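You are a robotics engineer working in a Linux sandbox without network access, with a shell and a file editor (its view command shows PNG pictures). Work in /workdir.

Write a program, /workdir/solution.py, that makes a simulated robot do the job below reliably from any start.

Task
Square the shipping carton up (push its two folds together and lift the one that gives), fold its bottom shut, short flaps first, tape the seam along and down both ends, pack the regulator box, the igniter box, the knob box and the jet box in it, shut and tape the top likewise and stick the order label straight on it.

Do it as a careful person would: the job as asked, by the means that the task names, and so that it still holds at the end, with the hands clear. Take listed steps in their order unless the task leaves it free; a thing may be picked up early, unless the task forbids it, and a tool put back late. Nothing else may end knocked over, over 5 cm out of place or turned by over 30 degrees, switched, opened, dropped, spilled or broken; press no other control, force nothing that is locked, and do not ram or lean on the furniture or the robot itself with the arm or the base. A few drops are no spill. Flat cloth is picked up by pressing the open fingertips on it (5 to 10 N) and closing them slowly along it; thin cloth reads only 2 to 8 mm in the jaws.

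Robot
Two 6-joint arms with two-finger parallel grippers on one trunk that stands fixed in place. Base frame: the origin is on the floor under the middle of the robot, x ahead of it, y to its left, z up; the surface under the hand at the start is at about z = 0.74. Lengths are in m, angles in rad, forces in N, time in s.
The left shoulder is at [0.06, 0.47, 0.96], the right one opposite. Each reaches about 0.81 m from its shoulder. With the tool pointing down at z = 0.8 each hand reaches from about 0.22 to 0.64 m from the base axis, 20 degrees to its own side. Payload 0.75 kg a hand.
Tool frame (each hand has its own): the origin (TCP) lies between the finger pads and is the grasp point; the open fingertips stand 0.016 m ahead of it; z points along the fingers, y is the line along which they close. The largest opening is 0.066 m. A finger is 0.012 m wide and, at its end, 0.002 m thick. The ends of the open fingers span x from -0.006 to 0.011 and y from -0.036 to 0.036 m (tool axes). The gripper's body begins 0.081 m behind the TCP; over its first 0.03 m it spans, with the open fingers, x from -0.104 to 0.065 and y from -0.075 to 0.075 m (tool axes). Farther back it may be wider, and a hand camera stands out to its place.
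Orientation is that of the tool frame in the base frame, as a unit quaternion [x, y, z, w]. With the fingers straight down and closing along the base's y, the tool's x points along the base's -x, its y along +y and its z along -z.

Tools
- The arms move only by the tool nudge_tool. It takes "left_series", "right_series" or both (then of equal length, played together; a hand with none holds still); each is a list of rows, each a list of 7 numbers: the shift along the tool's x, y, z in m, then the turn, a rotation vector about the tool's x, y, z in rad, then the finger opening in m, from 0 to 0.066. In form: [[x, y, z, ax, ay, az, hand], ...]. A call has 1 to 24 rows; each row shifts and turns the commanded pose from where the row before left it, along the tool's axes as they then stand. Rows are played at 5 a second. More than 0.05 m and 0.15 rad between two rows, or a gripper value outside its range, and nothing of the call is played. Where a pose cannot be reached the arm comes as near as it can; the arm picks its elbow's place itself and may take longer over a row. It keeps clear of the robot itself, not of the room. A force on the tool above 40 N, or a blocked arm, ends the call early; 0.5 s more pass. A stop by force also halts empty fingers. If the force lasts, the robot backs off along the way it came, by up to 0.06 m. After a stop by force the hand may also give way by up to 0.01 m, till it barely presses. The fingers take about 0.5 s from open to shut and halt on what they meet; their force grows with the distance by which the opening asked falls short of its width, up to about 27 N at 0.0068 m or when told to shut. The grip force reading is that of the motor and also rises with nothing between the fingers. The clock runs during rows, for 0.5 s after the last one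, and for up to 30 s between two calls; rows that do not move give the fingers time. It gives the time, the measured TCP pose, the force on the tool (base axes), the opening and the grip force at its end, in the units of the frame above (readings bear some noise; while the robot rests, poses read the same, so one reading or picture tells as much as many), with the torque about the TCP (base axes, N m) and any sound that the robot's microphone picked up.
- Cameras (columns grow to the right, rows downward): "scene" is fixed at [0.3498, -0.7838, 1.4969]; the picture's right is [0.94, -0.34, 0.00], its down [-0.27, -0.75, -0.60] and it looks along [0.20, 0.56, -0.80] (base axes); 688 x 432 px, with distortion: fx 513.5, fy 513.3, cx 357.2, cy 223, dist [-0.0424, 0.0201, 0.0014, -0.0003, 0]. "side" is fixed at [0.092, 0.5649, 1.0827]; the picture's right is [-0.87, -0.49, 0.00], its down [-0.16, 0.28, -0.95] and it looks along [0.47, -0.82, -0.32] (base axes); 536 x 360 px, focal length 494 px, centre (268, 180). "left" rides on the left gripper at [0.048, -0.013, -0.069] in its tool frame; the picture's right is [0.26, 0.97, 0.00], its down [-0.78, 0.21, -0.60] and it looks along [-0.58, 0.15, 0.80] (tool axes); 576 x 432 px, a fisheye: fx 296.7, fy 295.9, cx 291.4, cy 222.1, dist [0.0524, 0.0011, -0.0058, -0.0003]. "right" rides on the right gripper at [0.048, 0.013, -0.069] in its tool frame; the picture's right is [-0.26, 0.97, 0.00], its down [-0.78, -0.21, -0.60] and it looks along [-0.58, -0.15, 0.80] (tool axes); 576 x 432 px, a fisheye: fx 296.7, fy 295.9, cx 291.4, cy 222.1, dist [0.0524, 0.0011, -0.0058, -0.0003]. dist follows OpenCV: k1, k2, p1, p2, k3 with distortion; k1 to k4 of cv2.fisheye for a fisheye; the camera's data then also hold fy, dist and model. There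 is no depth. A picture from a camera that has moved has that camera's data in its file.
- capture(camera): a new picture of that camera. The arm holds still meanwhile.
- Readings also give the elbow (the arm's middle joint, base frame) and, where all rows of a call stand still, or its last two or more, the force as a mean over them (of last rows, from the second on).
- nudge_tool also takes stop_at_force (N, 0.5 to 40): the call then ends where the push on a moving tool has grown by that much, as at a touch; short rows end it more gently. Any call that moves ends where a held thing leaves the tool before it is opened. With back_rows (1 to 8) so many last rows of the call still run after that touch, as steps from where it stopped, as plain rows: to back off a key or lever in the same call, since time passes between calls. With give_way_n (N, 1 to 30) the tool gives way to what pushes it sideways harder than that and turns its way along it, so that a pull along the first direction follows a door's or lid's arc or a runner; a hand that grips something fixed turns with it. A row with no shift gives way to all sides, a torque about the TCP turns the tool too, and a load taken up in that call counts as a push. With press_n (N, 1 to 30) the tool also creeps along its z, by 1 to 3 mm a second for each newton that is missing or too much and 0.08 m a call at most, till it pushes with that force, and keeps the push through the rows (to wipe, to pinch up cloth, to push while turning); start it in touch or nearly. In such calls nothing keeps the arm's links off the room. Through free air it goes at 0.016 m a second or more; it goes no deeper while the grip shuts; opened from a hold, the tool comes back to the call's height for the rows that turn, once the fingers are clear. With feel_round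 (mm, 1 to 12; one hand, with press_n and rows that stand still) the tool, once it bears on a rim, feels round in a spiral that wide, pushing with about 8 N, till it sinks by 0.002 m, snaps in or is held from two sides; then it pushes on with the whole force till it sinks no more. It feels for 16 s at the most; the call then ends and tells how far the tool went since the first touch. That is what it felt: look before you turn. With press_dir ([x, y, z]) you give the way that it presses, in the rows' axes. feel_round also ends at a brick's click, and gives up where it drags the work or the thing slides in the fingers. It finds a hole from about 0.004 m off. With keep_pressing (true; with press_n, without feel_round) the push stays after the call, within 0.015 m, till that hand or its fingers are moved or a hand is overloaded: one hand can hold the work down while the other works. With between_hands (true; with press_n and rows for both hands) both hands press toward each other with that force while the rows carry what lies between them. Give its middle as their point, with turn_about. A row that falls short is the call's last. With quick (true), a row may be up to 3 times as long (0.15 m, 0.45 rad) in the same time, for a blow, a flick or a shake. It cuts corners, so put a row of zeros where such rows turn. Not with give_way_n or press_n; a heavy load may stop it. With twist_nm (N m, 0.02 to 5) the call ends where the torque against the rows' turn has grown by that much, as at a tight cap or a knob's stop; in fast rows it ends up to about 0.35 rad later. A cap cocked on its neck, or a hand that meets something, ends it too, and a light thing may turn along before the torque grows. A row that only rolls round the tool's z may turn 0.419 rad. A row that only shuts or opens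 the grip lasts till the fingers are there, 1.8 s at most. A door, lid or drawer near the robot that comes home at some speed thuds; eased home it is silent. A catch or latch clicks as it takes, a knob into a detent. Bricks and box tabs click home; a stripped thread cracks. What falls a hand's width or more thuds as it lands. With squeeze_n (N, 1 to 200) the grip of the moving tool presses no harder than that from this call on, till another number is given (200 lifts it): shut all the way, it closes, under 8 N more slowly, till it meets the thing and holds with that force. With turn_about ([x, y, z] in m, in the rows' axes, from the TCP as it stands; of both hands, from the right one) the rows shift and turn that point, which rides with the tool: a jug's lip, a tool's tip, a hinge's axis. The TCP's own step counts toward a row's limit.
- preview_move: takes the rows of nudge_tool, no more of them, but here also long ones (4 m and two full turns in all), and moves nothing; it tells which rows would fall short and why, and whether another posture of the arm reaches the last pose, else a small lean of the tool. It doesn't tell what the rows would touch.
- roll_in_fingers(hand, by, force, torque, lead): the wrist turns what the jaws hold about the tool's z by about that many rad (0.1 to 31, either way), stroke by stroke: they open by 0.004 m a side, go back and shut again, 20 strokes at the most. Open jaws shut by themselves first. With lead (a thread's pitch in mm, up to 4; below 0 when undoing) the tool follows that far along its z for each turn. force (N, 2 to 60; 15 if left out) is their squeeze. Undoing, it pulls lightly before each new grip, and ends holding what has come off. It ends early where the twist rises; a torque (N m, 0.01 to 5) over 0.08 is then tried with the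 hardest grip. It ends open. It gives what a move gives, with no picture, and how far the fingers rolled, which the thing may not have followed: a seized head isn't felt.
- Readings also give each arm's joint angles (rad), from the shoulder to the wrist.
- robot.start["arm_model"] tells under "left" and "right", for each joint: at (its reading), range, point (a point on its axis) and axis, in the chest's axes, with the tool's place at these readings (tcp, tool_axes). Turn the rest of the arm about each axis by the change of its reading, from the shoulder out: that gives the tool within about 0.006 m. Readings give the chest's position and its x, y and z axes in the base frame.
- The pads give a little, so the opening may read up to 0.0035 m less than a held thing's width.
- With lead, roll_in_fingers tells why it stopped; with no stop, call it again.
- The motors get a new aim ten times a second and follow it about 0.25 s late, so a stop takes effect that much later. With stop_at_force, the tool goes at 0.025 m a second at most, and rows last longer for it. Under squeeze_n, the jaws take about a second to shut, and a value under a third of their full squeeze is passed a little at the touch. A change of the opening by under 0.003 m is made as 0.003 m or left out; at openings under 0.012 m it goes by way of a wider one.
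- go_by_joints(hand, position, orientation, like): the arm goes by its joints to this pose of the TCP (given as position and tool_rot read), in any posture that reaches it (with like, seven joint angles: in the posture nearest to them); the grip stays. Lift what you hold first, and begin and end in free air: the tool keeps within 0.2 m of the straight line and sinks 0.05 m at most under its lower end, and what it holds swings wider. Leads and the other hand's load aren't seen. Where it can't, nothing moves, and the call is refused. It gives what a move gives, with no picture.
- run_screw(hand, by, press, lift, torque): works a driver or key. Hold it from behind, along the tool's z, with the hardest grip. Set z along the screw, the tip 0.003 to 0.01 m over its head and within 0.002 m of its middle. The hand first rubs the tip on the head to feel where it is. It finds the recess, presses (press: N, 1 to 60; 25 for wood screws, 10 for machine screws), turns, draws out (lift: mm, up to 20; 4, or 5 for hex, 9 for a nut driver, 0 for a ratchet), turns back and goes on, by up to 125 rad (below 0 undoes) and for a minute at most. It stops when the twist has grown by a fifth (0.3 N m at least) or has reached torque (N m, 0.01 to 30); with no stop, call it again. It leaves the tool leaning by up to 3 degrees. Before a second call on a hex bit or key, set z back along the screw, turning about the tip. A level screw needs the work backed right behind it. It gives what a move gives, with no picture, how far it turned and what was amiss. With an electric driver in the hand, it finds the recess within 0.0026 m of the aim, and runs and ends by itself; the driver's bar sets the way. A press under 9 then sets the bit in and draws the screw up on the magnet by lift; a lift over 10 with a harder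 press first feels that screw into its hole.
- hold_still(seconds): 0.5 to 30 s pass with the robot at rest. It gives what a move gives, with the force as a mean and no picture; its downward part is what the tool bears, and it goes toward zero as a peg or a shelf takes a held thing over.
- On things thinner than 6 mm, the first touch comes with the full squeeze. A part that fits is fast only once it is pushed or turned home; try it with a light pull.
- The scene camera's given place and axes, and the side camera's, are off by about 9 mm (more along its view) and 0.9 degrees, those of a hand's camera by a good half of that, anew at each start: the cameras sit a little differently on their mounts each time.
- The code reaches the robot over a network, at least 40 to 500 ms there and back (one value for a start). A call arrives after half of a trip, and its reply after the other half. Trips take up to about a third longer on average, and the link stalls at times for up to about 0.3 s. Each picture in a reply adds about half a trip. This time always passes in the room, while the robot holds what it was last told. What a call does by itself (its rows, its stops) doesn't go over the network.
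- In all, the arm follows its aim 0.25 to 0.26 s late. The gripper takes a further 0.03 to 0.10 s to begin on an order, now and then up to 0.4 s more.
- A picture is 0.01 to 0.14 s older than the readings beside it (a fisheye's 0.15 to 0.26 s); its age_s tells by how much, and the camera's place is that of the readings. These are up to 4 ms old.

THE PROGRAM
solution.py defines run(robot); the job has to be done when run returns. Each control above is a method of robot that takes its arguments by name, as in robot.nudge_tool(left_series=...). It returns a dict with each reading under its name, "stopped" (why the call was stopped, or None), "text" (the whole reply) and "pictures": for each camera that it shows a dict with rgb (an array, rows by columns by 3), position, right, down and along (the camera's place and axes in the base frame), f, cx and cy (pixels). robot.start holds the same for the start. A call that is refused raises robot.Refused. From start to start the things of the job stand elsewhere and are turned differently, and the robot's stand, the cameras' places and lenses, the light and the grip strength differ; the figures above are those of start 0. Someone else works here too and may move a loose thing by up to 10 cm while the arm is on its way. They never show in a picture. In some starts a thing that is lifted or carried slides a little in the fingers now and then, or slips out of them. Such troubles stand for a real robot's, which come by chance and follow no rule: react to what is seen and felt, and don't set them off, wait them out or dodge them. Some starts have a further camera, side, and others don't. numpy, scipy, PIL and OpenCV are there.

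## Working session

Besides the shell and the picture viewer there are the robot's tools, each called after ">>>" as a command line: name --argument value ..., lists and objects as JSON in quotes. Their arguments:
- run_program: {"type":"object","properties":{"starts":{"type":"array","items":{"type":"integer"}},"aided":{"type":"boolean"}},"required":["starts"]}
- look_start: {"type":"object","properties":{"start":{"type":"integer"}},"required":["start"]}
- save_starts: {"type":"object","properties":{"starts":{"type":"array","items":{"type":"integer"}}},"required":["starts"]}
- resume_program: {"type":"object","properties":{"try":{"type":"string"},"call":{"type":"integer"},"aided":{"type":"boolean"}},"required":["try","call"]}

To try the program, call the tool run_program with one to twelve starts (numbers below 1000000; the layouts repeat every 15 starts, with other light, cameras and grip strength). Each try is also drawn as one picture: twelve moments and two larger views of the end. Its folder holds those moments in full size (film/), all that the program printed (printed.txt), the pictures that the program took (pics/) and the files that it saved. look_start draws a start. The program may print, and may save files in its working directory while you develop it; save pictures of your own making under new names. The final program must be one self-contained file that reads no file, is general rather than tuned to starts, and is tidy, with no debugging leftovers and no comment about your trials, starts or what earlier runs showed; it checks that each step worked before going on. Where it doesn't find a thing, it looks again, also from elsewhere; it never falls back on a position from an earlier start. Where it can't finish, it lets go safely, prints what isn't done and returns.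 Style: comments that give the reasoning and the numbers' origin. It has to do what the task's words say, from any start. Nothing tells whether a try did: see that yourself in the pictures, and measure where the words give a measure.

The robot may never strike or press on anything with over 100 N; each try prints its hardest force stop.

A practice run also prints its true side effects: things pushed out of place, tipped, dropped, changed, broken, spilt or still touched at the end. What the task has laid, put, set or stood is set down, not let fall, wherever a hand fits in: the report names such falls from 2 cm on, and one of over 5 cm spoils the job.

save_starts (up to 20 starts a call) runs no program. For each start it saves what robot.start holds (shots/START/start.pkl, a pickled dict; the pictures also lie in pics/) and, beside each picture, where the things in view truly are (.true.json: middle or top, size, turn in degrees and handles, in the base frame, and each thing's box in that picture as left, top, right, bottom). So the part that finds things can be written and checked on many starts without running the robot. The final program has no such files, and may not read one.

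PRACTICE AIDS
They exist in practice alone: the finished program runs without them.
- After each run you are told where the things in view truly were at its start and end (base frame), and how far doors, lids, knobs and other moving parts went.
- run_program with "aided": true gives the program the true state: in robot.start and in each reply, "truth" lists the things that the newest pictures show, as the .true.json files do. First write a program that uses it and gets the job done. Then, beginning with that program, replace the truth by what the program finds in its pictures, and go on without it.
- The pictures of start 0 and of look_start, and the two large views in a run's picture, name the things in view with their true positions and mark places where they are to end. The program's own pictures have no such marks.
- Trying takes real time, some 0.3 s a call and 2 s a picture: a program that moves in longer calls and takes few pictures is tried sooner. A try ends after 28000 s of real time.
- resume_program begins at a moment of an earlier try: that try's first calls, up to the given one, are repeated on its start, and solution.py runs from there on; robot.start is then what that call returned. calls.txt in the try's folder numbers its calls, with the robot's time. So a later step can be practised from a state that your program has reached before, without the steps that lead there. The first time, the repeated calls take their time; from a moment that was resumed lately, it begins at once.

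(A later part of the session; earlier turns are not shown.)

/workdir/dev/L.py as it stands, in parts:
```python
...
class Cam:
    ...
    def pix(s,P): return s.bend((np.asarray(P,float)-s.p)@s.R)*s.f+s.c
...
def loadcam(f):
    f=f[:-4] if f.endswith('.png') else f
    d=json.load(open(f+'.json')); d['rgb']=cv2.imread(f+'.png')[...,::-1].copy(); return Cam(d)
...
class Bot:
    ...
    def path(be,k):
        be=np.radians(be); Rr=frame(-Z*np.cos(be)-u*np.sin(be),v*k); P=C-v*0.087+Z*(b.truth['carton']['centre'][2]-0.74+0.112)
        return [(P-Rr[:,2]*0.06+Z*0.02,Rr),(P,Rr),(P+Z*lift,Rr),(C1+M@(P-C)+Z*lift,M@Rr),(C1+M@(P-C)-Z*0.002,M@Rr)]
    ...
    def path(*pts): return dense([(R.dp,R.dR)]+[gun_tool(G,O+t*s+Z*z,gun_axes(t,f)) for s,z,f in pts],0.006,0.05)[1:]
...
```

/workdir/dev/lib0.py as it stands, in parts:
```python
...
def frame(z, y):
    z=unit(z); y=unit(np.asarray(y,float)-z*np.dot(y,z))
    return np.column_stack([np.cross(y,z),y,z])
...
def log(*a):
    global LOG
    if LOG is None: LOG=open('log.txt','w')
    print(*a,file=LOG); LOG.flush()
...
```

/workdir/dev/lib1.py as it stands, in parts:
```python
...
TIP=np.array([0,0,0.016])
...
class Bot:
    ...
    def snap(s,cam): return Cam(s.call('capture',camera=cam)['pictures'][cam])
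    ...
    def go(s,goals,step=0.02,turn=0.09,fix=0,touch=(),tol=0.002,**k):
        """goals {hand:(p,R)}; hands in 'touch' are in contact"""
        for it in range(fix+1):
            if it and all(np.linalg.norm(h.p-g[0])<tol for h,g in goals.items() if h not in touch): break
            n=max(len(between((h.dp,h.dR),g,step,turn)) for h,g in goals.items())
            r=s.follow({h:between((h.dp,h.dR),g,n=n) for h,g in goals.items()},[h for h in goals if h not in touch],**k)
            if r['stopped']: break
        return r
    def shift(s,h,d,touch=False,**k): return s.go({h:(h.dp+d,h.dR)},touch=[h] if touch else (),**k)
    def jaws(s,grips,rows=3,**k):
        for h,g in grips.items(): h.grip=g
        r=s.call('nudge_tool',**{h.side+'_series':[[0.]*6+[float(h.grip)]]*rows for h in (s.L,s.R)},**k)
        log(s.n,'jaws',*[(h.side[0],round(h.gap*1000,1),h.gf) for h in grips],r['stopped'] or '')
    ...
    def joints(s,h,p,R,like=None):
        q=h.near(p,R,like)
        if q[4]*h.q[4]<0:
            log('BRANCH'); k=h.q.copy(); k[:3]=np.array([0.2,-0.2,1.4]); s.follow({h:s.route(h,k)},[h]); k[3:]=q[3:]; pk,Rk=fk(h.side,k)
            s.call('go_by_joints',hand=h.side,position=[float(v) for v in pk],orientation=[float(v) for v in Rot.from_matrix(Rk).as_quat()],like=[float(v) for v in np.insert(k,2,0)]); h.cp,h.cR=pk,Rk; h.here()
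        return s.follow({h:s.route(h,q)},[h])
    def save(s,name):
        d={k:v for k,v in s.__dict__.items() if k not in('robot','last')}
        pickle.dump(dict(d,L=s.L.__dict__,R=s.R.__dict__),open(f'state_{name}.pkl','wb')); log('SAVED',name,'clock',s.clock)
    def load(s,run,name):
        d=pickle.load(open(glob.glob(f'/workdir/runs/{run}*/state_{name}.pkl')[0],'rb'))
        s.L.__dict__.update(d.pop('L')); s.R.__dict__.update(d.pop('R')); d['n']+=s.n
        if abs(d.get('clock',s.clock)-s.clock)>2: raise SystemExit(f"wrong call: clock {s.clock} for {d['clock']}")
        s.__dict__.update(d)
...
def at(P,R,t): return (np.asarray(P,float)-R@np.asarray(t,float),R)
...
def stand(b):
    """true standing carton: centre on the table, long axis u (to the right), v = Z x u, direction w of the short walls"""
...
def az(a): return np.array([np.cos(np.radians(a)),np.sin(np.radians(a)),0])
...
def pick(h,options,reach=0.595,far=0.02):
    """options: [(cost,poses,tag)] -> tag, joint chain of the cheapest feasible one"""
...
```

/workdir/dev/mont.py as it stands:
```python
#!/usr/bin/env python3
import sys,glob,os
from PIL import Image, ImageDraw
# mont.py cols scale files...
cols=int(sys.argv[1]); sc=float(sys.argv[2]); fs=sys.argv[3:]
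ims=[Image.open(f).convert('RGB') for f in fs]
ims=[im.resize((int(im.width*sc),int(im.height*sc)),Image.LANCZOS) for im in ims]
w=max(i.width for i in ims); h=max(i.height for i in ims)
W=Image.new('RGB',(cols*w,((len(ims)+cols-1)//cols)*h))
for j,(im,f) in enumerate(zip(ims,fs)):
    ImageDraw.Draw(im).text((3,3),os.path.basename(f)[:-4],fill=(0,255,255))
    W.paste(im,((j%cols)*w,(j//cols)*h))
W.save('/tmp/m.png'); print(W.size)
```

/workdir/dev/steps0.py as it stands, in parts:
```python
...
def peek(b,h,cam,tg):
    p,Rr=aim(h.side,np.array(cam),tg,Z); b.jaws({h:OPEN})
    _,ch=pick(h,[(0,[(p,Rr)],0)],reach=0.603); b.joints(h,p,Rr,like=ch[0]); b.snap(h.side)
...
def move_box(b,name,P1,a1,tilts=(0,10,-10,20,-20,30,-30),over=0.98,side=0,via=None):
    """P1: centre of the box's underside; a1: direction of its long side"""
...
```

>>> resume_program --try "052_start8" --call 198 --aided true

```text
start 8: the program ran to its end; ended at 586 s after 92 calls; force stops 5, the hardest at 46 N; side effects: knob box was let fall 3 cm into its place; picture: runs/057_start8/film.png
truly, at the start (base frame, m): shipping carton middle [0.439, -0.166, 0.742], turned -84.0 degrees; regulator box middle [0.401, 0.112, 0.759], turned -75.0 degrees; shipping carton inside top [0.395, -0.171, 0.828], turned -84.0 degrees; igniter box middle [0.501, 0.209, 0.755], turned 177.0 degrees; knob box middle [0.501, 0.091, 0.759], turned -97.0 degrees; jet box middle [0.434, 0.291, 0.753], turned -87.0 degrees; order label middle [0.668, 0.168, 0.815], turned -108.0 degrees; shipping carton left wall middle [0.436, -0.132, 0.749], turned to 2.0 degrees (shut 90.0, open 0.0); shipping carton left bottom flap middle [0.346, -0.14, 0.749], turned to 0.0 degrees (shut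 90.0, open 0.0); shipping carton front bottom flap middle [0.346, -0.176, 0.742], turned to 0.0 degrees (shut 90.0, open 0.0); shipping carton left top flap middle [0.525, -0.123, 0.749], turned to 0.0 degrees (shut 90.0, open 0.0); shipping carton back wall middle [0.456, -0.336, 0.752], turned to 178.0 degrees (shut 90.0, open 0.0); shipping carton front top flap middle [0.532, -0.157, 0.742], turned to 0.0 degrees (shut 90.0, open 0.0); shipping carton back bottom flap middle [0.363, -0.345, 0.752], turned to 0.0 degrees (shut 90.0, open 0.0); shipping carton right wall middle [0.459, -0.371, 0.745], turned to 2.0 degrees (shut 90.0, open 0.0); shipping carton right bottom flap middle [0.37, -0.379, 0.745], turned to -0.0 degrees (shut 90.0, open 0.0)
truly, at the end (base frame, m): shipping carton middle [0.441, 0.034, 0.792], turned -87.0 degrees; regulator box middle [0.371, 0.208, 0.759], turned -89.0 degrees; knob box middle [0.412, 0.02, 0.764], turned -175.0 degrees; jet box middle [0.414, 0.034, 0.795], turned -87.0 degrees; order label middle [0.668, 0.168, 0.815], turned -108.0 degrees; shipping carton front top flap middle [0.442, 0.034, 0.886], turned to -0.8 degrees (shut 90.0, open 0.0); shipping carton back top flap middle [0.31, 0.019, 0.855], turned to 73.8 degrees (shut 90.0, open 0.0); shipping carton right top flap middle [0.362, -0.096, 0.882], turned to 0.1 degrees (shut 90.0, open 0.0); shipping carton left top flap middle [0.347, 0.146, 0.882], turned to 1.2 degrees (shut 90.0, open 0.0); shipping carton back wall middle [0.268, 0.017, 0.792], turned to 92.3 degrees (shut 90.0, open 0.0); shipping carton right wall middle [0.362, -0.096, 0.792], turned to 87.7 degrees (shut 90.0, open 0.0); shipping carton left wall middle [0.347, 0.147, 0.792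], turned to 87.7 degrees (shut 90.0, open 0.0); shipping carton front bottom flap middle [0.398, 0.031, 0.742], turned to 90.0 degrees (shut 90.0, open 0.0); shipping carton right bottom flap middle [0.358, -0.053, 0.745], turned to 89.7 degrees (shut 90.0, open 0.0); shipping carton left bottom flap middle [0.351, 0.104, 0.745], turned to 89.7 degrees (shut 90.0, open 0.0); label feeder middle [0.692, 0.16, 0.777], turned -108.0 degrees
truly, parts that move: shipping carton left wall turns from 90 (shut) to 0 (open) degrees: 2 at the start, 2 to 87.7 on the way, 87.7 at the end; shipping carton left bottom flap turns from 90 (shut) to 0 (open) degrees: 0 at the start, 0 to 90 on the way, 89.7 at the end; shipping carton front bottom flap turns from 90 (shut) to 0 (open) degrees: 0 at the start, 0 to 90.2 on the way, 90 at the end; shipping carton left top flap turns from 90 (shut) to 0 (open) degrees: 0 at the start, 0 to 2.9 on the way, 1.2 at the end; shipping carton back wall turns from 90 (shut) to 0 (open) degrees: 178 at the start, 92.3 to 178 on the way, 92.3 at the end; shipping carton front top flap turns from 90 (shut) to 0 (open) degrees: 0 at the start, -9.9 to 0.3 on the way, -0.8 at the end; shipping carton back bottom flap turns from 90 (shut) to 0 (open) degrees: 0 at the start, 0 to 90.3 on the way, 90 at the end; shipping carton right wall turns from 90 (shut) to 0 (open) degrees: 2 at the start, 2 to 87.7 on the way, 87.7 at the end
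```

```bash
cd /workdir/dev; ./lg '>>|box|SAVED|jaws|stop' 150 | tail -70; ./pm 3 0.85 side
```

```text
 >> ([0.379, -0.154, 0.876], -41.0, 90) lbf=90 lw=88 rbf=90 rw=88
 >> 1 ([0.387, -0.156, 0.876], -39.0, 90) lbf=90 lw=88 rbf=90 rw=88
 >> 2 ([0.386, -0.154, 0.893], -39.0, 91) lbf=90 lw=88 rbf=90 rw=88
 >> 3 ([0.38, -0.128, 1.003], -38.0, 91) lbf=90 lw=88 rbf=90 rw=88
 >> 4 ([0.407, -0.12, 0.888], -78.0, 40) lbf=90 lw=88 rbf=90 rw=88
 >> 5 ([0.516, -0.095, 0.914], -117.0, 90) bbf=90 lbf=90 lw=88 rbf=90 rw=88
 >> 6 ([0.495, -0.086, 0.801], -118.0, 91) bbf=90 lbf=90 lw=88 rbf=90 rw=88
12 l [0.402 0.074 0.842] miss [16 3 31] [-2 -2 1] F [-1 4 2] g 66.1 stopped in row 9 (left hand): the force on the tool passed its limit at 44 N (the 
 >> 7 ([0.501, -0.091, 0.792], -119.0, 90) fbf=90 lbf=90 lw=88 rbf=90 rw=88
 >> 8 ([0.497, -0.088, 0.792], -118.0, 90) fbf=90 lbf=90 lw=88 rbf=90 rw=88
 >> 9 ([0.497, -0.088, 0.792], -118.0, 90) fbf=90 lbf=90 lw=88 rbf=90 rw=88
24 jaws ('r', 2.7, 31.8)
28 jaws ('r', 40.7, 0.1)
 >> ([0.473, 0.019, 0.792], -92.0, 90) lw=88 rw=88
SAVED a 057_start8 call 228
37 jaws ('l', 50.2, 31.8)
 >> ([0.466, 0.019, 0.812], -92.0, 97) bbf=90 btf=44 fbf=90 ftf=-7 lbf=90 lw=88 rw=88
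42 l [0.439 0.012 0.818] miss [0 -8 30] [-3 -1 1] F [6 -4 6] g 50.5 stopped in row 6 (left hand): the force on the tool passed its limit at 40 N (the 
 >> ([0.471, 0.014, 0.805], -93.0, 95) bbf=90 btf=46 fbf=90 ftf=-9 lbf=90 lw=88 rw=88
45 jaws ('l', 66.1, 0.1)
 >> ([0.474, 0.017, 0.792], -94.0, 90) bbf=90 btf=25 fbf=90 lbf=90 lw=88 rw=88
 box knob [0.442, 0.008, 0.764] aim [0.439 0.0202 0.765]
52 jaws ('l', 39.1, 31.7)
 >> ([0.471, 0.017, 0.802], -94.0, 93) bbf=90 btf=35 fbf=90 lbf=90 lw=88 rw=88
 >> ([0.471, 0.016, 0.801], -94.0, 93) bbf=90 btf=44 fbf=90 ftf=-7 lbf=90 lw=88 rw=88
60 jaws ('l', 54.0, 0.0)
 >> ([0.471, 0.015, 0.792], -94.0, 90) bbf=90 btf=25 fbf=90 lbf=90 lw=88 rw=88
 box jet [0.444, 0.019, 0.796] aim [0.436 0.0203 0.797]
65 l [0.377 0.2 0.852] miss [6 -8 79] [-2 -3 0] F [-1 2 2] g 66.1 stopped in row 5 (left hand): the force on the tool passed its limit at 46 N (the re
66 jaws ('l', 0.0, 22.0)
 >> ([0.471, 0.015, 0.792], -94.0, 88) bbf=90 btf=28 fbf=90 ftf=-5 lbf=90 lw=88 rw=88
72 l [0.378 0.013 0.838] miss [23 -10 51] [-4 -5 2] F [0 0 3] g 0.0 stopped in row 5 (left hand): the force on the tool passed its limit at 41 N (the 
 >> ([0.47, 0.015, 0.792], -94.0, 89) bbf=90 btf=30 fbf=90 ftf=-6 lbf=90 lw=88 rw=88
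75 jaws ('l', 66.1, 0.0)
 >> ([0.469, 0.015, 0.792], -94.0, 90) bbf=90 btf=21 fbf=90 lbf=90 lw=88 rw=88
 box regulator [0.371, 0.208, 0.759] aim [0.3543 0.0232 0.765]
81 jaws ('l', 44.5, 32.0)
 >> ([0.444, 0.034, 0.792], -87.0, 90) bbf=90 btf=122 fbf=90 lbf=90 lw=88 rw=88
87 l [0.364 0.017 0.832] miss [8 -6 24] [-2 -2 1] F [0 -1 6] g 44.1 stopped in row 8 (left hand): the force on the tool passed its limit at 42 N (the 
 >> ([0.444, 0.034, 0.792], -87.0, 90) bbf=90 btf=129 lbf=90 lw=88 rw=88
89 jaws ('l', 58.9, 0.0)
 >> ([0.441, 0.034, 0.792], -87.0, 90) bbf=90 btf=74 lbf=90 lw=88 rw=88
 box igniter [0.314, 0.014, 0.758] aim [0.3563 0.023 0.799]
SAVED b 057_start8 call 288
(1365, 612)
```

View /tmp/m.png

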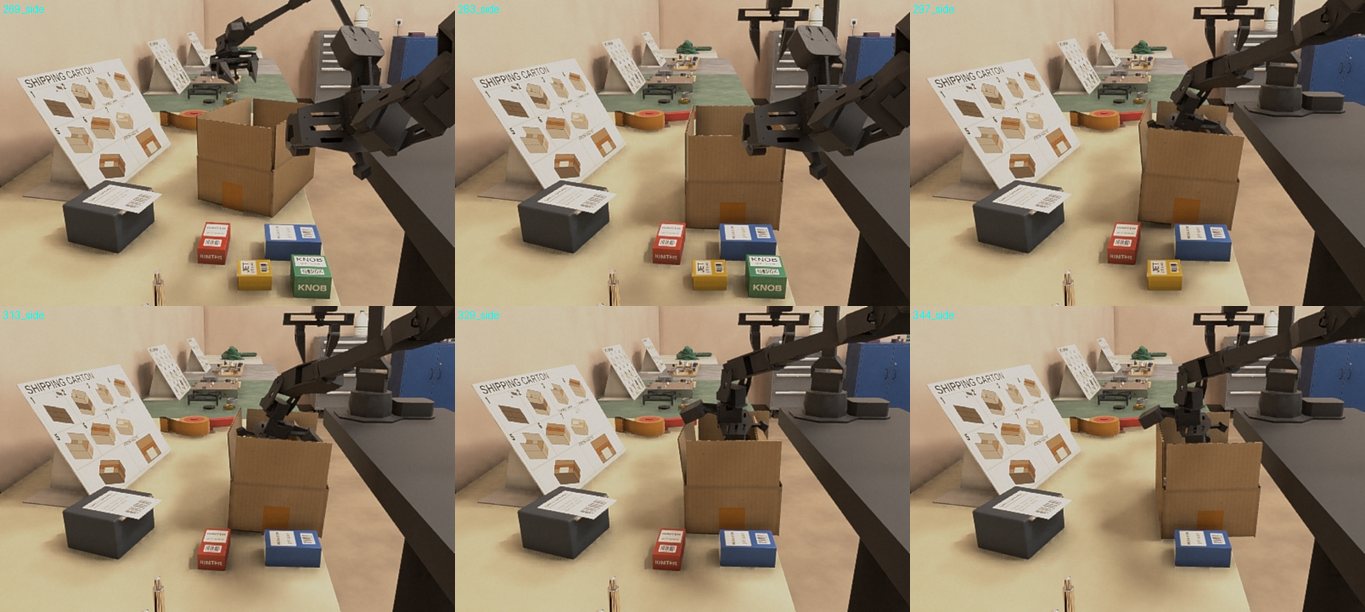

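```bash
cd /workdir/dev; cat > e32.py <<'E'
def lab(b,tag=''):
    for k in b.truth:
        if 'label' in k and 'feeder' not in k: log('   LABEL',tag,{x:y for x,y in b.truth[k].items() if x not in('name','box')},re.findall(r'heard.*',b.last['text']))
def run(robot):
    b=Bot(robot); L,R=b.L,b.R
    S=b.mem['seen']
    S.update({'carton':dict(centre=[0.379,-0.154,0.876],yaw=-41,tilt=0),'carton inside':dict(top=[0.436,-0.088,0.921]),'left wall':dict(now=87.7),
      'igniter box':dict(centre=[0.501,0.209,0.755],yaw=177,size=[0.045,0.085,0.03])})
    C,u,v,w=stand(b)
    move_box(b,'igniter',np.array([0.53,0.345,0.74]),X,over=0.85)
    peek(b,R,(0.58,-0.3,0.93),(0.72,-0.2,0.85))
    a=az(-18); E=np.array([0.668,0.168,0.815])-a*0.057
    def tool(P,d,pitch,k=1):
        p=np.radians(pitch); z=d*np.cos(p)-Z*np.sin(p); return at(P,frame(z,Z*k),TIP)
    k,ch=pick(L,[(0,[tool(E-a*0.06+Z*0.1,a,15,k),tool(E+a*0.018,a,15,k),tool(E+Z*0.15,a,15,k),tool(C*[1,1,0]+v*0.045-u*0.04+Z*0.95,u,20,k)],k) for k in(1,-1)])
    L.grip=0.03
    b.joints(L,*tool(E-a*0.06+Z*0.1,a,15,k),like=ch[0]); b.go({L:tool(E-a*0.03+Z*0.005,a,15,k)},fix=1); b.snap('left'); b.snap('side'); lab(b)
    b.go({L:tool(E+a*0.017-Z*0.002,a,15,k)},fix=1,step=0.008); b.jaws({L:0}); b.snap('left'); b.snap('side'); lab(b); b.save('a')
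    for i,d in enumerate((-a*0.01+Z*0.01,-a*0.02+Z*0.02,-a*0.03+Z*0.02,-a*0.04+Z*0.04)):
        b.shift(L,d,step=0.005); b.snap('side'); lab(b,i)
    b.snap('left'); b.mem.update(k=k); b.save('b')
E
./mk lib0.py cam0.py lib1.py gun0.py steps0.py e32.py; python3 mock.py;  grep -E "pick|UNRE|BRANCH|JUMP" /tmp/log.txt
```

```text
mock ok 66 s
pick left 1 [ 0.3  0.6  1.4 -0.   1.1  0.3] [ 0.3  0.6  1.4 -0.   1.1  0.3]
pick left -1 [ 0.5  0.7  1.3 -0.   1.2  2.1] [ 0.5  0.7  1.3 -0.   1.2  2.1]
pick right 0 [ 0.2  0.9  1.7  2.7  1.2 -0. ] [ 0.2  0.9  1.7  2.7  1.2 -0. ]
pick left 1 [ 0.6  0.4  2.1 -2.7  0.7  1.3] [ 1.   0.5  1.7 -2.3  0.4  0.9]
```

>>> resume_program --try "052_start8" --call 198 --aided true

```text
start 8: the program ran to its end; ended at 455 s after 36 calls; force stops 0; side effects: sp label is still touched; picture: runs/058_start8/film.png
truly, at the start (base frame, m): shipping carton middle [0.439, -0.166, 0.742], turned -84.0 degrees; regulator box middle [0.401, 0.112, 0.759], turned -75.0 degrees; shipping carton inside top [0.395, -0.171, 0.828], turned -84.0 degrees; igniter box middle [0.501, 0.209, 0.755], turned 177.0 degrees; knob box middle [0.501, 0.091, 0.759], turned -97.0 degrees; jet box middle [0.434, 0.291, 0.753], turned -87.0 degrees; order label middle [0.668, 0.168, 0.815], turned -108.0 degrees; shipping carton left wall middle [0.436, -0.132, 0.749], turned to 2.0 degrees (shut 90.0, open 0.0); shipping carton left bottom flap middle [0.346, -0.14, 0.749], turned to 0.0 degrees (shut 90.0, open 0.0); shipping carton front bottom flap middle [0.346, -0.176, 0.742], turned to 0.0 degrees (shut 90.0, open 0.0); shipping carton left top flap middle [0.525, -0.123, 0.749], turned to 0.0 degrees (shut 90.0, open 0.0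); shipping carton back wall middle [0.456, -0.336, 0.752], turned to 178.0 degrees (shut 90.0, open 0.0); shipping carton front top flap middle [0.532, -0.157, 0.742], turned to 0.0 degrees (shut 90.0, open 0.0); shipping carton back bottom flap middle [0.363, -0.345, 0.752], turned to 0.0 degrees (shut 90.0, open 0.0); shipping carton right wall middle [0.459, -0.371, 0.745], turned to 2.0 degrees (shut 90.0, open 0.0); shipping carton right bottom flap middle [0.37, -0.379, 0.745], turned to -0.0 degrees (shut 90.0, open 0.0)
truly, at the end (base frame, m): shipping carton middle [0.379, -0.154, 0.876], turned -41.0 degrees; regulator box middle [0.371, 0.208, 0.759], turned -89.0 degrees; shipping carton inside top [0.436, -0.088, 0.921], turned -41.0 degrees; igniter box middle [0.531, 0.345, 0.755], turned -91.0 degrees; knob box middle [0.353, 0.298, 0.759], turned 180.0 degrees; jet box middle [0.434, 0.291, 0.753], turned -87.0 degrees; order label middle [0.564, 0.201, 0.877], turned -108.0 degrees; shipping carton right wall middle [0.53, -0.17, 0.876], turned to 87.7 degrees (shut 90.0, open 0.0); shipping carton right top flap middle [0.53, -0.17, 0.787], turned to 0.4 degrees (shut 90.0, open 0.0); shipping carton right bottom flap middle [0.499, -0.14, 0.923], turned to 90.1 degrees (shut 90.0, open 0.0); leaflet middle [0.82, -0.169, 0.873], turned -100.0 degrees; label feeder middle [0.692, 0.16, 0.777], turned -108.0 degrees; rack post middle [0.539, 0.443, 0.806], turned -90.0 degrees; shipping carton back wall middle [0.497, -0.026, 0.876], turned to 92.3 degrees (shut 90.0, open 0.0); shipping carton back bottom flap middle [0.469, -0.059, 0.927], turned to 90.3 degrees (shut 90.0, open 0.0); shipping carton front bottom flap middle [0.407, -0.121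, 0.927], turned to 90.2 degrees (shut 90.0, open 0.0)
truly, parts that move: shipping carton left wall turns from 90 (shut) to 0 (open) degrees: 2 at the start, 2 to 87.7 on the way, 87.7 at the end; shipping carton left bottom flap turns from 90 (shut) to 0 (open) degrees: 0 at the start, 0 to 90 on the way, 90 at the end; shipping carton front bottom flap turns from 90 (shut) to 0 (open) degrees: 0 at the start, 0 to 90.2 on the way, 90.2 at the end; shipping carton left top flap turns from 90 (shut) to 0 (open) degrees: 0 at the start, 0 to 1 on the way, 1 at the end; shipping carton back wall turns from 90 (shut) to 0 (open) degrees: 178 at the start, 92.3 to 178 on the way, 92.3 at the end; shipping carton front top flap turns from 90 (shut) to 0 (open) degrees: 0 at the start, 0 to 0 on the way, 0 at the end; shipping carton back bottom flap turns from 90 (shut) to 0 (open) degrees: 0 at the start, 0 to 90.3 on the way, 90.3 at the end; shipping carton right wall turns from 90 (shut) to 0 (open) degrees: 2 at the start, 2 to 87.7 on the way, 87.7 at the end
```

```bash
cd /workdir/dev; ./lg 'LABEL|SAVED|jaws|stop' 250 | tail -70; ./pm 3 0.8
```

```text
6 jaws ('l', 44.5, 32.1)
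14 jaws ('l', 59.7, 0.2)
16 jaws ('r', 65.7, 0.0)
 LABEL {'centre': [0.668, 0.168, 0.815], 'size': [0.076, 0.114, 0.0], 'yaw': -108.0, 'tilt': 0, 'foot_top_z': [0.814, 0.816]} []
25 jaws ('l', 0.8, 31.9)
 LABEL {'centre': [0.669, 0.167, 0.821], 'size': [0.076, 0.114, 0.0], 'yaw': -108.0, 'tilt': 0, 'foot_top_z': [0.815, 0.826]} []
SAVED a 058_start8 call 223
 LABEL 0 {'centre': [0.656, 0.171, 0.823], 'size': [0.076, 0.114, 0.0], 'yaw': -108.0, 'tilt': 3, 'foot_top_z': [0.815, 0.83]} []
 LABEL 1 {'centre': [0.636, 0.178, 0.832], 'size': [0.076, 0.114, 0.0], 'yaw': -108.0, 'tilt': 16, 'foot_top_z': [0.815, 0.848]} []
 LABEL 2 {'centre': [0.604, 0.189, 0.841], 'size': [0.076, 0.114, 0.0], 'yaw': -108.0, 'tilt': 27, 'foot_top_z': [0.815, 0.866]} []
 LABEL 3 {'centre': [0.564, 0.201, 0.877], 'size': [0.076, 0.114, 0.0], 'yaw': -108.0, 'tilt': 31, 'foot_top_z': [0.849, 0.906]} []
SAVED b 058_start8 call 232
(1380, 1380)
```

View /tmp/m.png

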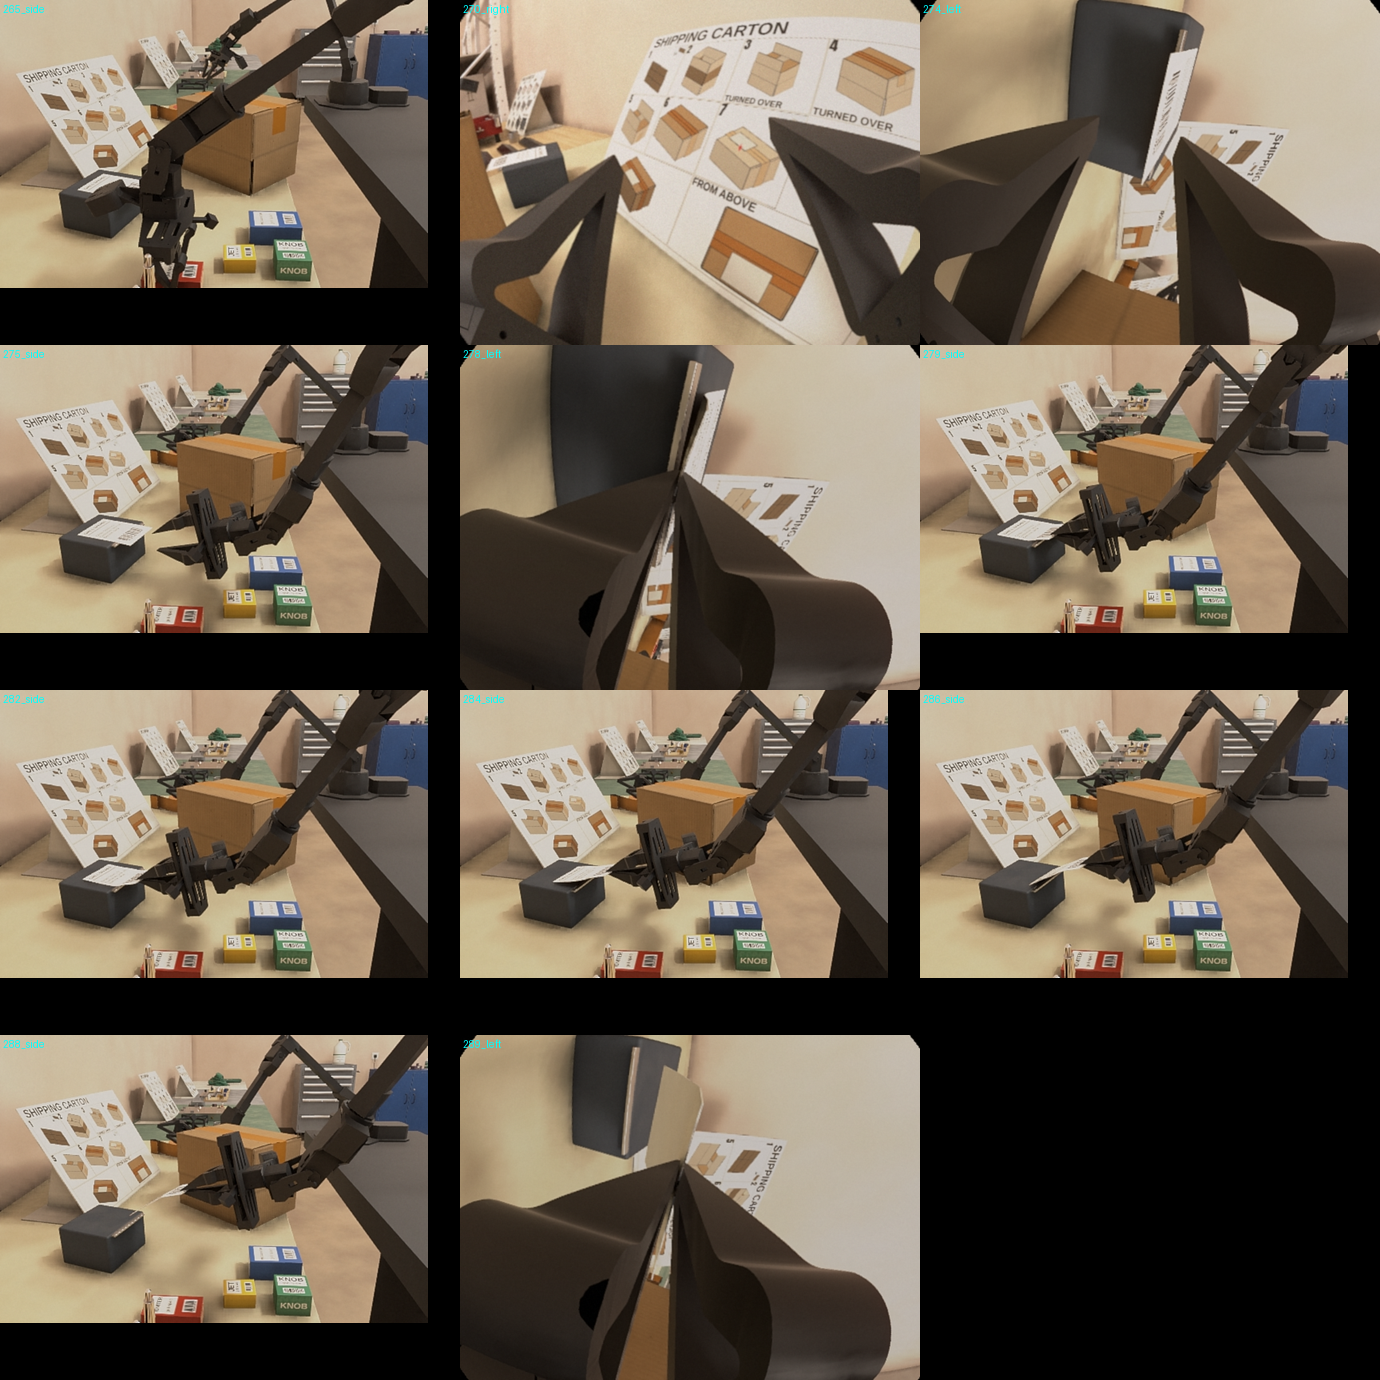

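```bash
cd /workdir/dev; cat > e33.py <<'E'
def lab(b,tag=''):
    for k in b.truth:
        if 'label' in k and 'feeder' not in k: log('   LABEL',tag,{x:y for x,y in b.truth[k].items() if x not in('name','box','size')},re.findall(r'heard.*',b.last['text']))
def run(robot):
    b=Bot(robot); b.load('058','b'); L,R=b.L,b.R; k=b.mem['k']; C=np.array([0.436,-0.088,0.929]); u=az(-41); v=az(49); T=C+v*0.044; log(T)
    def tool(P,d,pitch,k=1):
        p=np.radians(pitch); z=d*np.cos(p)-Z*np.sin(p); return at(P,frame(z,Z*k),TIP)
    def pr(s,dz,e=0.0,g=0):
        return at(T+u*s+v*e+Z*dz,frame(-Z+v*0.5-u*0.15,u),TIP)
    _,ch=pick(R,[(0,[pr(0.04,0.08),pr(0.04,0),pr(-0.05,0)],0)]); R.grip=0; b.joints(R,*pr(0.06,0.14,-0.05),like=ch[0])
    b.shift(L,Z*0.13); b.go({L:tool(T-u*0.026+Z*0.075,u,22,k)},fix=1); b.snap('side'); lab(b)
    def seq(*hs):
        for h,s in hs: b.go({L:tool(T-u*s+Z*h,u,22,k)},step=0.005); b.snap('side'); lab(b,h)
    seq((0.05,0.026),(0.025,0.036),(0.008,0.04))
    b.go({R:pr(0.04,0.03)},fix=1); b.snap('right'); b.go({R:pr(0.04,-0.015)},step=0.005,touch=[R]); b.snap('side'); lab(b,'pressed'); b.save('a')
    b.jaws({L:0.008}); b.snap('side'); lab(b,'open')
    b.shift(L,-u*0.02,step=0.004); b.snap('side'); lab(b,'out'); b.shift(L,-u*0.04+Z*0.01,step=0.006); b.snap('side'); lab(b,'out'); b.shift(L,-u*0.06+Z*0.05)
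    b.go({R:pr(-0.05,-0.012)},step=0.008,touch=[R]); b.shift(R,Z*0.1); b.snap('right'); b.shift(R,Z*0.05-v*0.1); b.snap('side'); lab(b,'end'); b.save('b')
E
./mk lib0.py cam0.py lib1.py gun0.py steps0.py e33.py
```

```text
(no output)
```

>>> resume_program --try "058_start8" --call 232 --aided true

```text
start 8: the program ran to its end; ended at 495 s after 28 calls; force stops 0; side effects: none; picture: runs/059_start8/film.png
truly, at the start (base frame, m): shipping carton middle [0.439, -0.166, 0.742], turned -84.0 degrees; regulator box middle [0.401, 0.112, 0.759], turned -75.0 degrees; shipping carton inside top [0.395, -0.171, 0.828], turned -84.0 degrees; igniter box middle [0.501, 0.209, 0.755], turned 177.0 degrees; knob box middle [0.501, 0.091, 0.759], turned -97.0 degrees; jet box middle [0.434, 0.291, 0.753], turned -87.0 degrees; order label middle [0.668, 0.168, 0.815], turned -108.0 degrees; shipping carton left wall middle [0.436, -0.132, 0.749], turned to 2.0 degrees (shut 90.0, open 0.0); shipping carton left bottom flap middle [0.346, -0.14, 0.749], turned to 0.0 degrees (shut 90.0, open 0.0); shipping carton front bottom flap middle [0.346, -0.176, 0.742], turned to 0.0 degrees (shut 90.0, open 0.0); shipping carton left top flap middle [0.525, -0.123, 0.749], turned to 0.0 degrees (shut 90.0, open 0.0); shipping carton back wall middle [0.456, -0.336, 0.752], turned to 178.0 degrees (shut 90.0, open 0.0); shipping carton front top flap middle [0.532, -0.157, 0.742], turned to 0.0 degrees (shut 90.0, open 0.0); shipping carton back bottom flap middle [0.363, -0.345, 0.752], turned to 0.0 degrees (shut 90.0, open 0.0); shipping carton right wall middle [0.459, -0.371, 0.745], turned to 2.0 degrees (shut 90.0, open 0.0); shipping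 carton right bottom flap middle [0.37, -0.379, 0.745], turned to -0.0 degrees (shut 90.0, open 0.0)
truly, at the end (base frame, m): shipping carton middle [0.319, -0.1, 0.876], turned -38.0 degrees; regulator box middle [0.371, 0.208, 0.759], turned -89.0 degrees; shipping carton inside top [0.372, -0.032, 0.921], turned -38.0 degrees; igniter box middle [0.531, 0.345, 0.755], turned -91.0 degrees; knob box middle [0.353, 0.298, 0.759], turned 180.0 degrees; jet box middle [0.434, 0.291, 0.753], turned -87.0 degrees; order label middle [0.394, -0.001, 0.93], turned -129.0 degrees; shipping carton left bottom flap middle [0.312, 0.013, 0.923], turned to 90.0 degrees (shut 90.0, open 0.0); shipping carton back bottom flap middle [0.404, -0.002, 0.927], turned to 90.3 degrees (shut 90.0, open 0.0); shipping carton left wall middle [0.279, 0.041, 0.876], turned to 87.7 degrees (shut 90.0, open 0.0); shipping carton front bottom flap middle [0.345, -0.066, 0.927], turned to 90.2 degrees (shut 90.0, open 0.0); shipping carton back wall middle [0.431, 0.032, 0.876], turned to 92.3 degrees (shut 90.0, open 0.0); shipping carton right bottom flap middle [0.438, -0.081, 0.923], turned to 90.0 degrees (shut 90.0, open 0.0); shipping carton left top flap middle [0.279, 0.041, 0.787], turned to 1.0 degrees (shut 90.0, open 0.0); shipping carton right wall middle [0.471, -0.109, 0.876], turned to 87.7 degrees (shut 90.0, open 0.0); shipping carton back top flap middle [0.43, 0.032, 0.783], turned to 0.7 degrees (shut 90.0, open 0.0)
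truly, parts that move: shipping carton left wall turns from 90 (shut) to 0 (open) degrees: 2 at the start, 2 to 87.7 on the way, 87.7 at the end; shipping carton left bottom flap turns from 90 (shut) to 0 (open) degrees: 0 at the start, 0 to 90 on the way, 90 at the end; shipping carton front bottom flap turns from 90 (shut) to 0 (open) degrees: 0 at the start, 0 to 90.2 on the way, 90.2 at the end; shipping carton left top flap turns from 90 (shut) to 0 (open) degrees: 0 at the start, 0 to 1 on the way, 1 at the end; shipping carton back wall turns from 90 (shut) to 0 (open) degrees: 178 at the start, 92.3 to 178 on the way, 92.3 at the end; shipping carton front top flap turns from 90 (shut) to 0 (open) degrees: 0 at the start, 0 to 0.3 on the way, 0.3 at the end; shipping carton back bottom flap turns from 90 (shut) to 0 (open) degrees: 0 at the start, 0 to 90.3 on the way, 90.3 at the end; shipping carton right wall turns from 90 (shut) to 0 (open) degrees: 2 at the start, 2 to 87.7 on the way, 87.7 at the end
```

```bash
cd /workdir/dev; ./lg 'LABEL|SAVED|jaws|stop|pick|^\[' 250 | tail -70; ./crop 3 1.7 side 170 40 430 220
```

```text
[0.4649 -0.0548 0.929]
pick right 0 [0.6 0.5 1.1 0.2 1.2 2.9] [0.8 0.5 1.3 0.2 0.9 3]
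 LABEL {'centre': [0.466, -0.061, 0.979], 'yaw': -132.0, 'tilt': 37, 'foot_top_z': [0.946, 1.013]} []
 LABEL 0.05 {'centre': [0.467, -0.064, 0.957], 'yaw': -132.0, 'tilt': 30, 'foot_top_z': [0.928, 0.985]} []
 LABEL 0.025 {'centre': [0.462, -0.061, 0.944], 'yaw': -132.0, 'tilt': 14, 'foot_top_z': [0.928, 0.959]} []
 LABEL 0.008 {'centre': [0.46, -0.058, 0.937], 'yaw': -132.0, 'tilt': 2, 'foot_top_z': [0.928, 0.946]} []
 LABEL pressed {'centre': [0.462, -0.055, 0.937], 'yaw': -131.0, 'tilt': 1, 'foot_top_z': [0.928, 0.946]} []
SAVED a 059_start8 call 247
53 jaws ('l', 8.0, 0.0)
 LABEL open {'centre': [0.462, -0.054, 0.933], 'yaw': -131.0, 'tilt': 0, 'foot_top_z': [0.928, 0.938]} []
 LABEL out {'centre': [0.462, -0.054, 0.93], 'yaw': -131.0, 'tilt': 0, 'foot_top_z': [0.928, 0.931]} []
 LABEL out {'centre': [0.462, -0.054, 0.93], 'yaw': -131.0, 'tilt': 0, 'foot_top_z': [0.928, 0.931]} []
 LABEL end {'centre': [0.394, -0.001, 0.93], 'yaw': -129.0, 'tilt': 0, 'foot_top_z': [0.928, 0.931]} []
SAVED b 059_start8 call 259
(918, 1326, 3)
```

View /tmp/m.png

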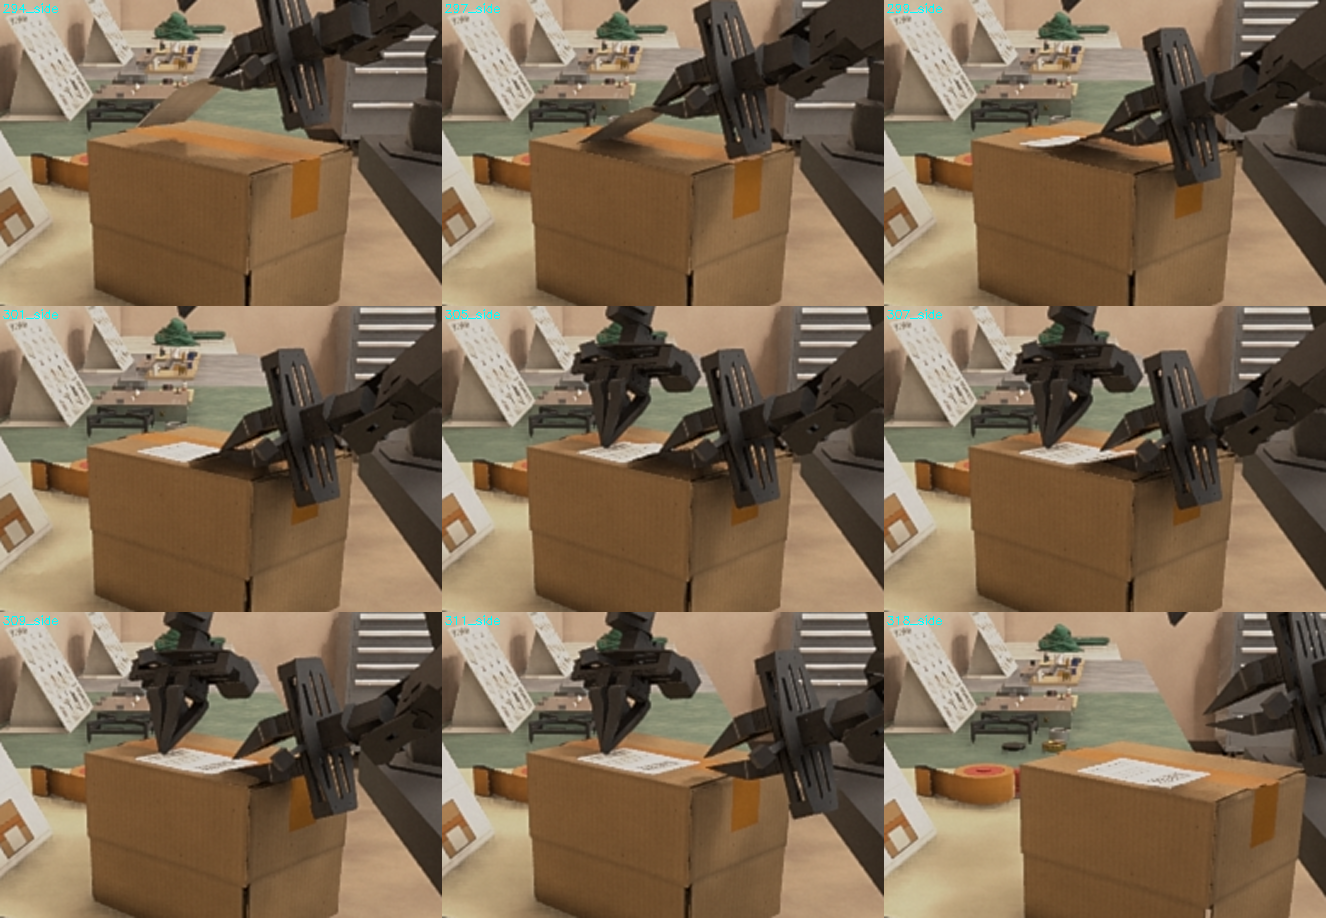

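```bash
cd /workdir; dev/mont.py 5 0.48 $(for i in 0 1 2 3 4 5 6 7 9 10 11 12 13 14 8; do echo shots/$i/pics/000_right.png shots/$i/pics/000_left.png; done); cat shots/8/pics/000_right.json | head -c 600
```

```text
(1380, 1242)
{"position": [0.3497, -0.1811, 1.0519], "right": [0.255, 0.9669, -0.0107], "down": [0.7814, -0.1996, 0.5913], "along": [0.5696, -0.1592, -0.8064], "f": 296.7, "cx": 291.4, "cy": 222.1, "fy": 295.9, "dist": [0.0524, 0.0011, -0.0058, -0.0003], "model": "fisheye", "age_s": 0.194}
```

View /tmp/m.png

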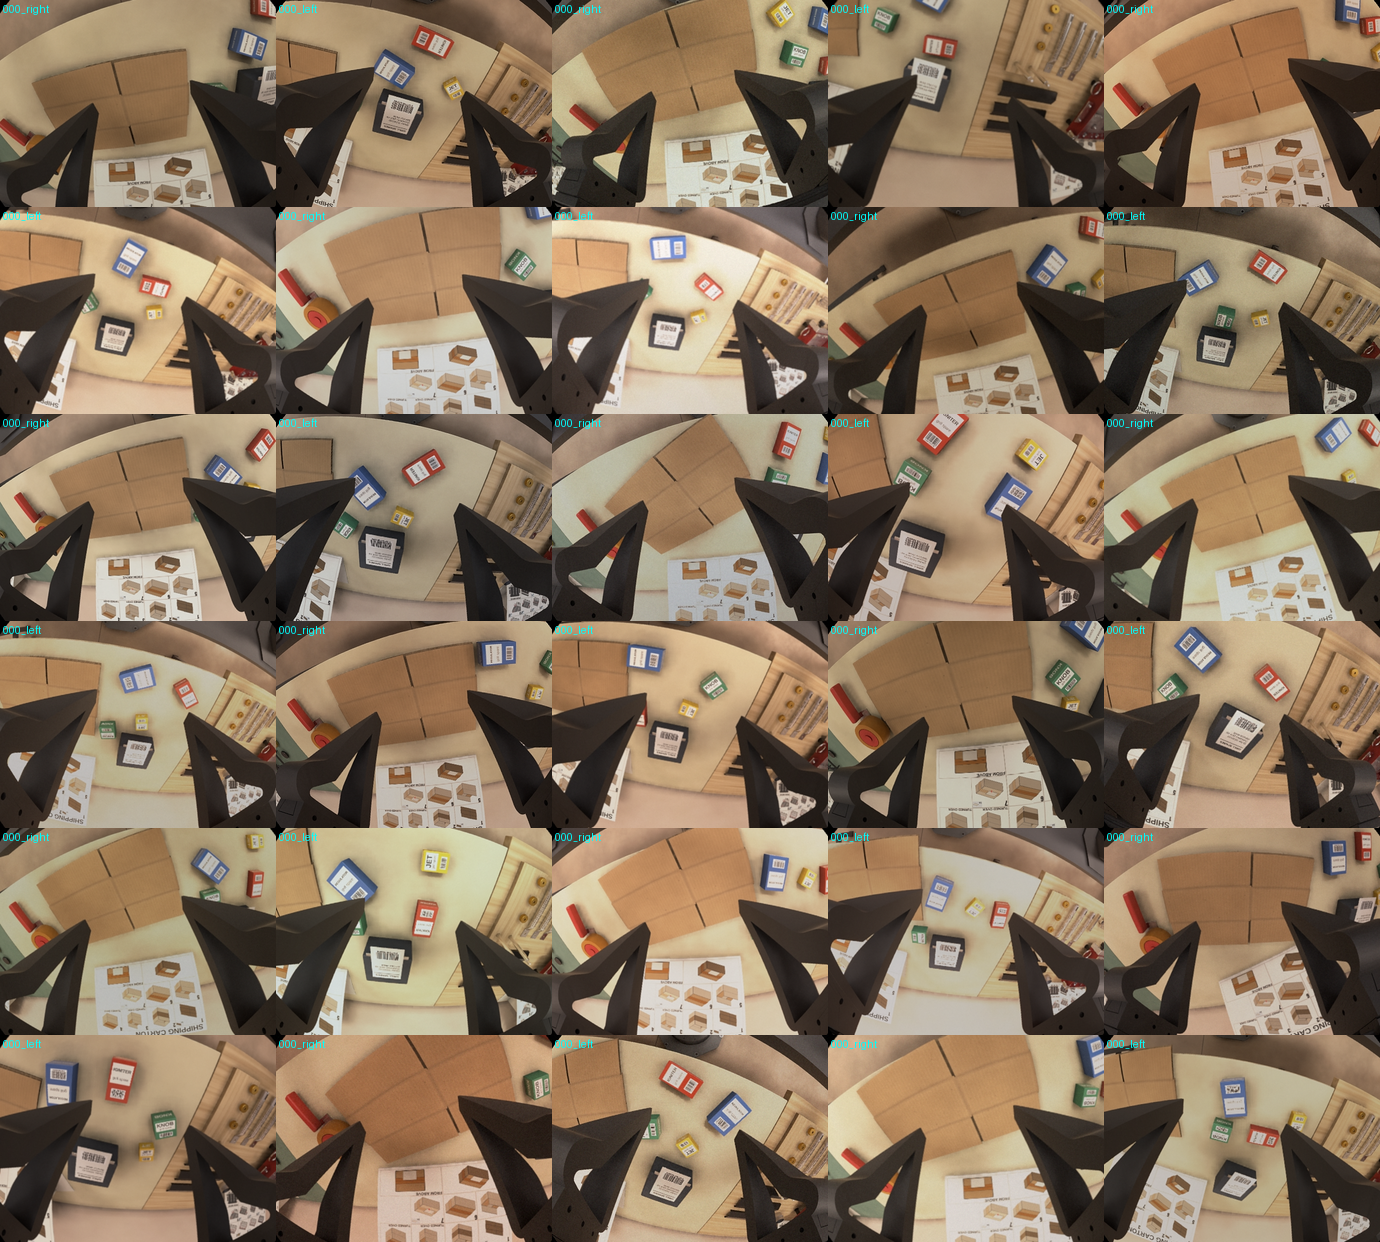

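```bash
cd /workdir/dev; cat > /tmp/t.py <<'E'
import sys; sys.path.insert(0,'/workdir/dev')
from L import *
def lc(c): c=np.log(np.asarray(c,float)+4); return np.stack([c[...,0]-c[...,1],c[...,1]-c[...,2],c[...,1]],-1)
for s in range(15):
  line=''
  for cam in('right','left','scene'):
    f=f'/workdir/shots/{s}/pics/000_{cam}'; c=loadcam(f); T={t['name']:t for t in json.load(open(f+'.true.json'))['things']}
    im=cv2.GaussianBlur(c.rgb,(0,0),1.0); A=lc(im)
    g=np.stack(np.meshgrid(np.arange(0.32,0.62,0.005),np.arange(-0.5,0.25,0.005),[0.74]),-1).reshape(-1,3); uv=c.pix(g).round().astype(int); uv=uv[(uv>=0).all(1)&(uv<im.shape[1::-1]).all(1)]
    v=A[uv[:,1],uv[:,0]]; tb=np.median(v[v[:,2]>=np.percentile(v[:,2],85)],0)
    line+=f' | {cam[0]} T{(tb*[100,100,0]).round()[:2].astype(int)} {np.exp(tb[2]):.0f}'
    for k,sel in(('shipping carton back wall',0),)+((('regulator box',1),('igniter box',1),('knob box',1),('jet box',1)) if cam=='left' else ()):
        if k in T and 'box' in T[k]:
            x0,y0,x1,y1=T[k]['box']; d=(A[y0:y1,x0:x1]-tb).reshape(-1,3); 
            if sel: r=np.hypot(d[:,0],d[:,1])*(d[:,2]>-1.6); d=d[r>np.percentile(r,75)]
            if cam!='left' or sel: line+=f' {k[0]}{(np.median(d,0)*100).round().astype(int)}'
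  print(s,re.sub(r'\[ +','[',re.sub(' +',' ',line)))
E
python3 /tmp/t.py
```

```text
0  | r T[12 25] 165 s[16 13 -58] | l T[13 25] 166 r[-28 -56 -63] i[73 9 -95] j[10 51 -16] | s T[17 27] 148 s[16 15 -52]Traceback (most recent call last):
  File "/tmp/t.py", line 15, in <module>
    if sel: r=np.hypot(d[:,0],d[:,1])*(d[:,2]>-1.6); d=d[r>np.percentile(r,75)]
                                                           ~~~~~~~~~~~~~^^^^^^
    return _quantile_unchecked(
        a, q, axis, out, overwrite_input, method, keepdims, weights)
    return _ureduce(a,
                    func=_quantile_ureduce_func,
    ...<5 lines>...
                    overwrite_input=overwrite_input,
                    method=method)
    r = func(a, **kwargs)
    result = _quantile(arr,
                       quantiles=q,
    ...<2 lines>...
                       out=out,
                       weights=wgt)
    slices_having_nans = np.isnan(arr[-1, ...])
                                  ~~~^^^^^^^^^
IndexError: index -1 is out of bounds for axis 0 with size 0
```

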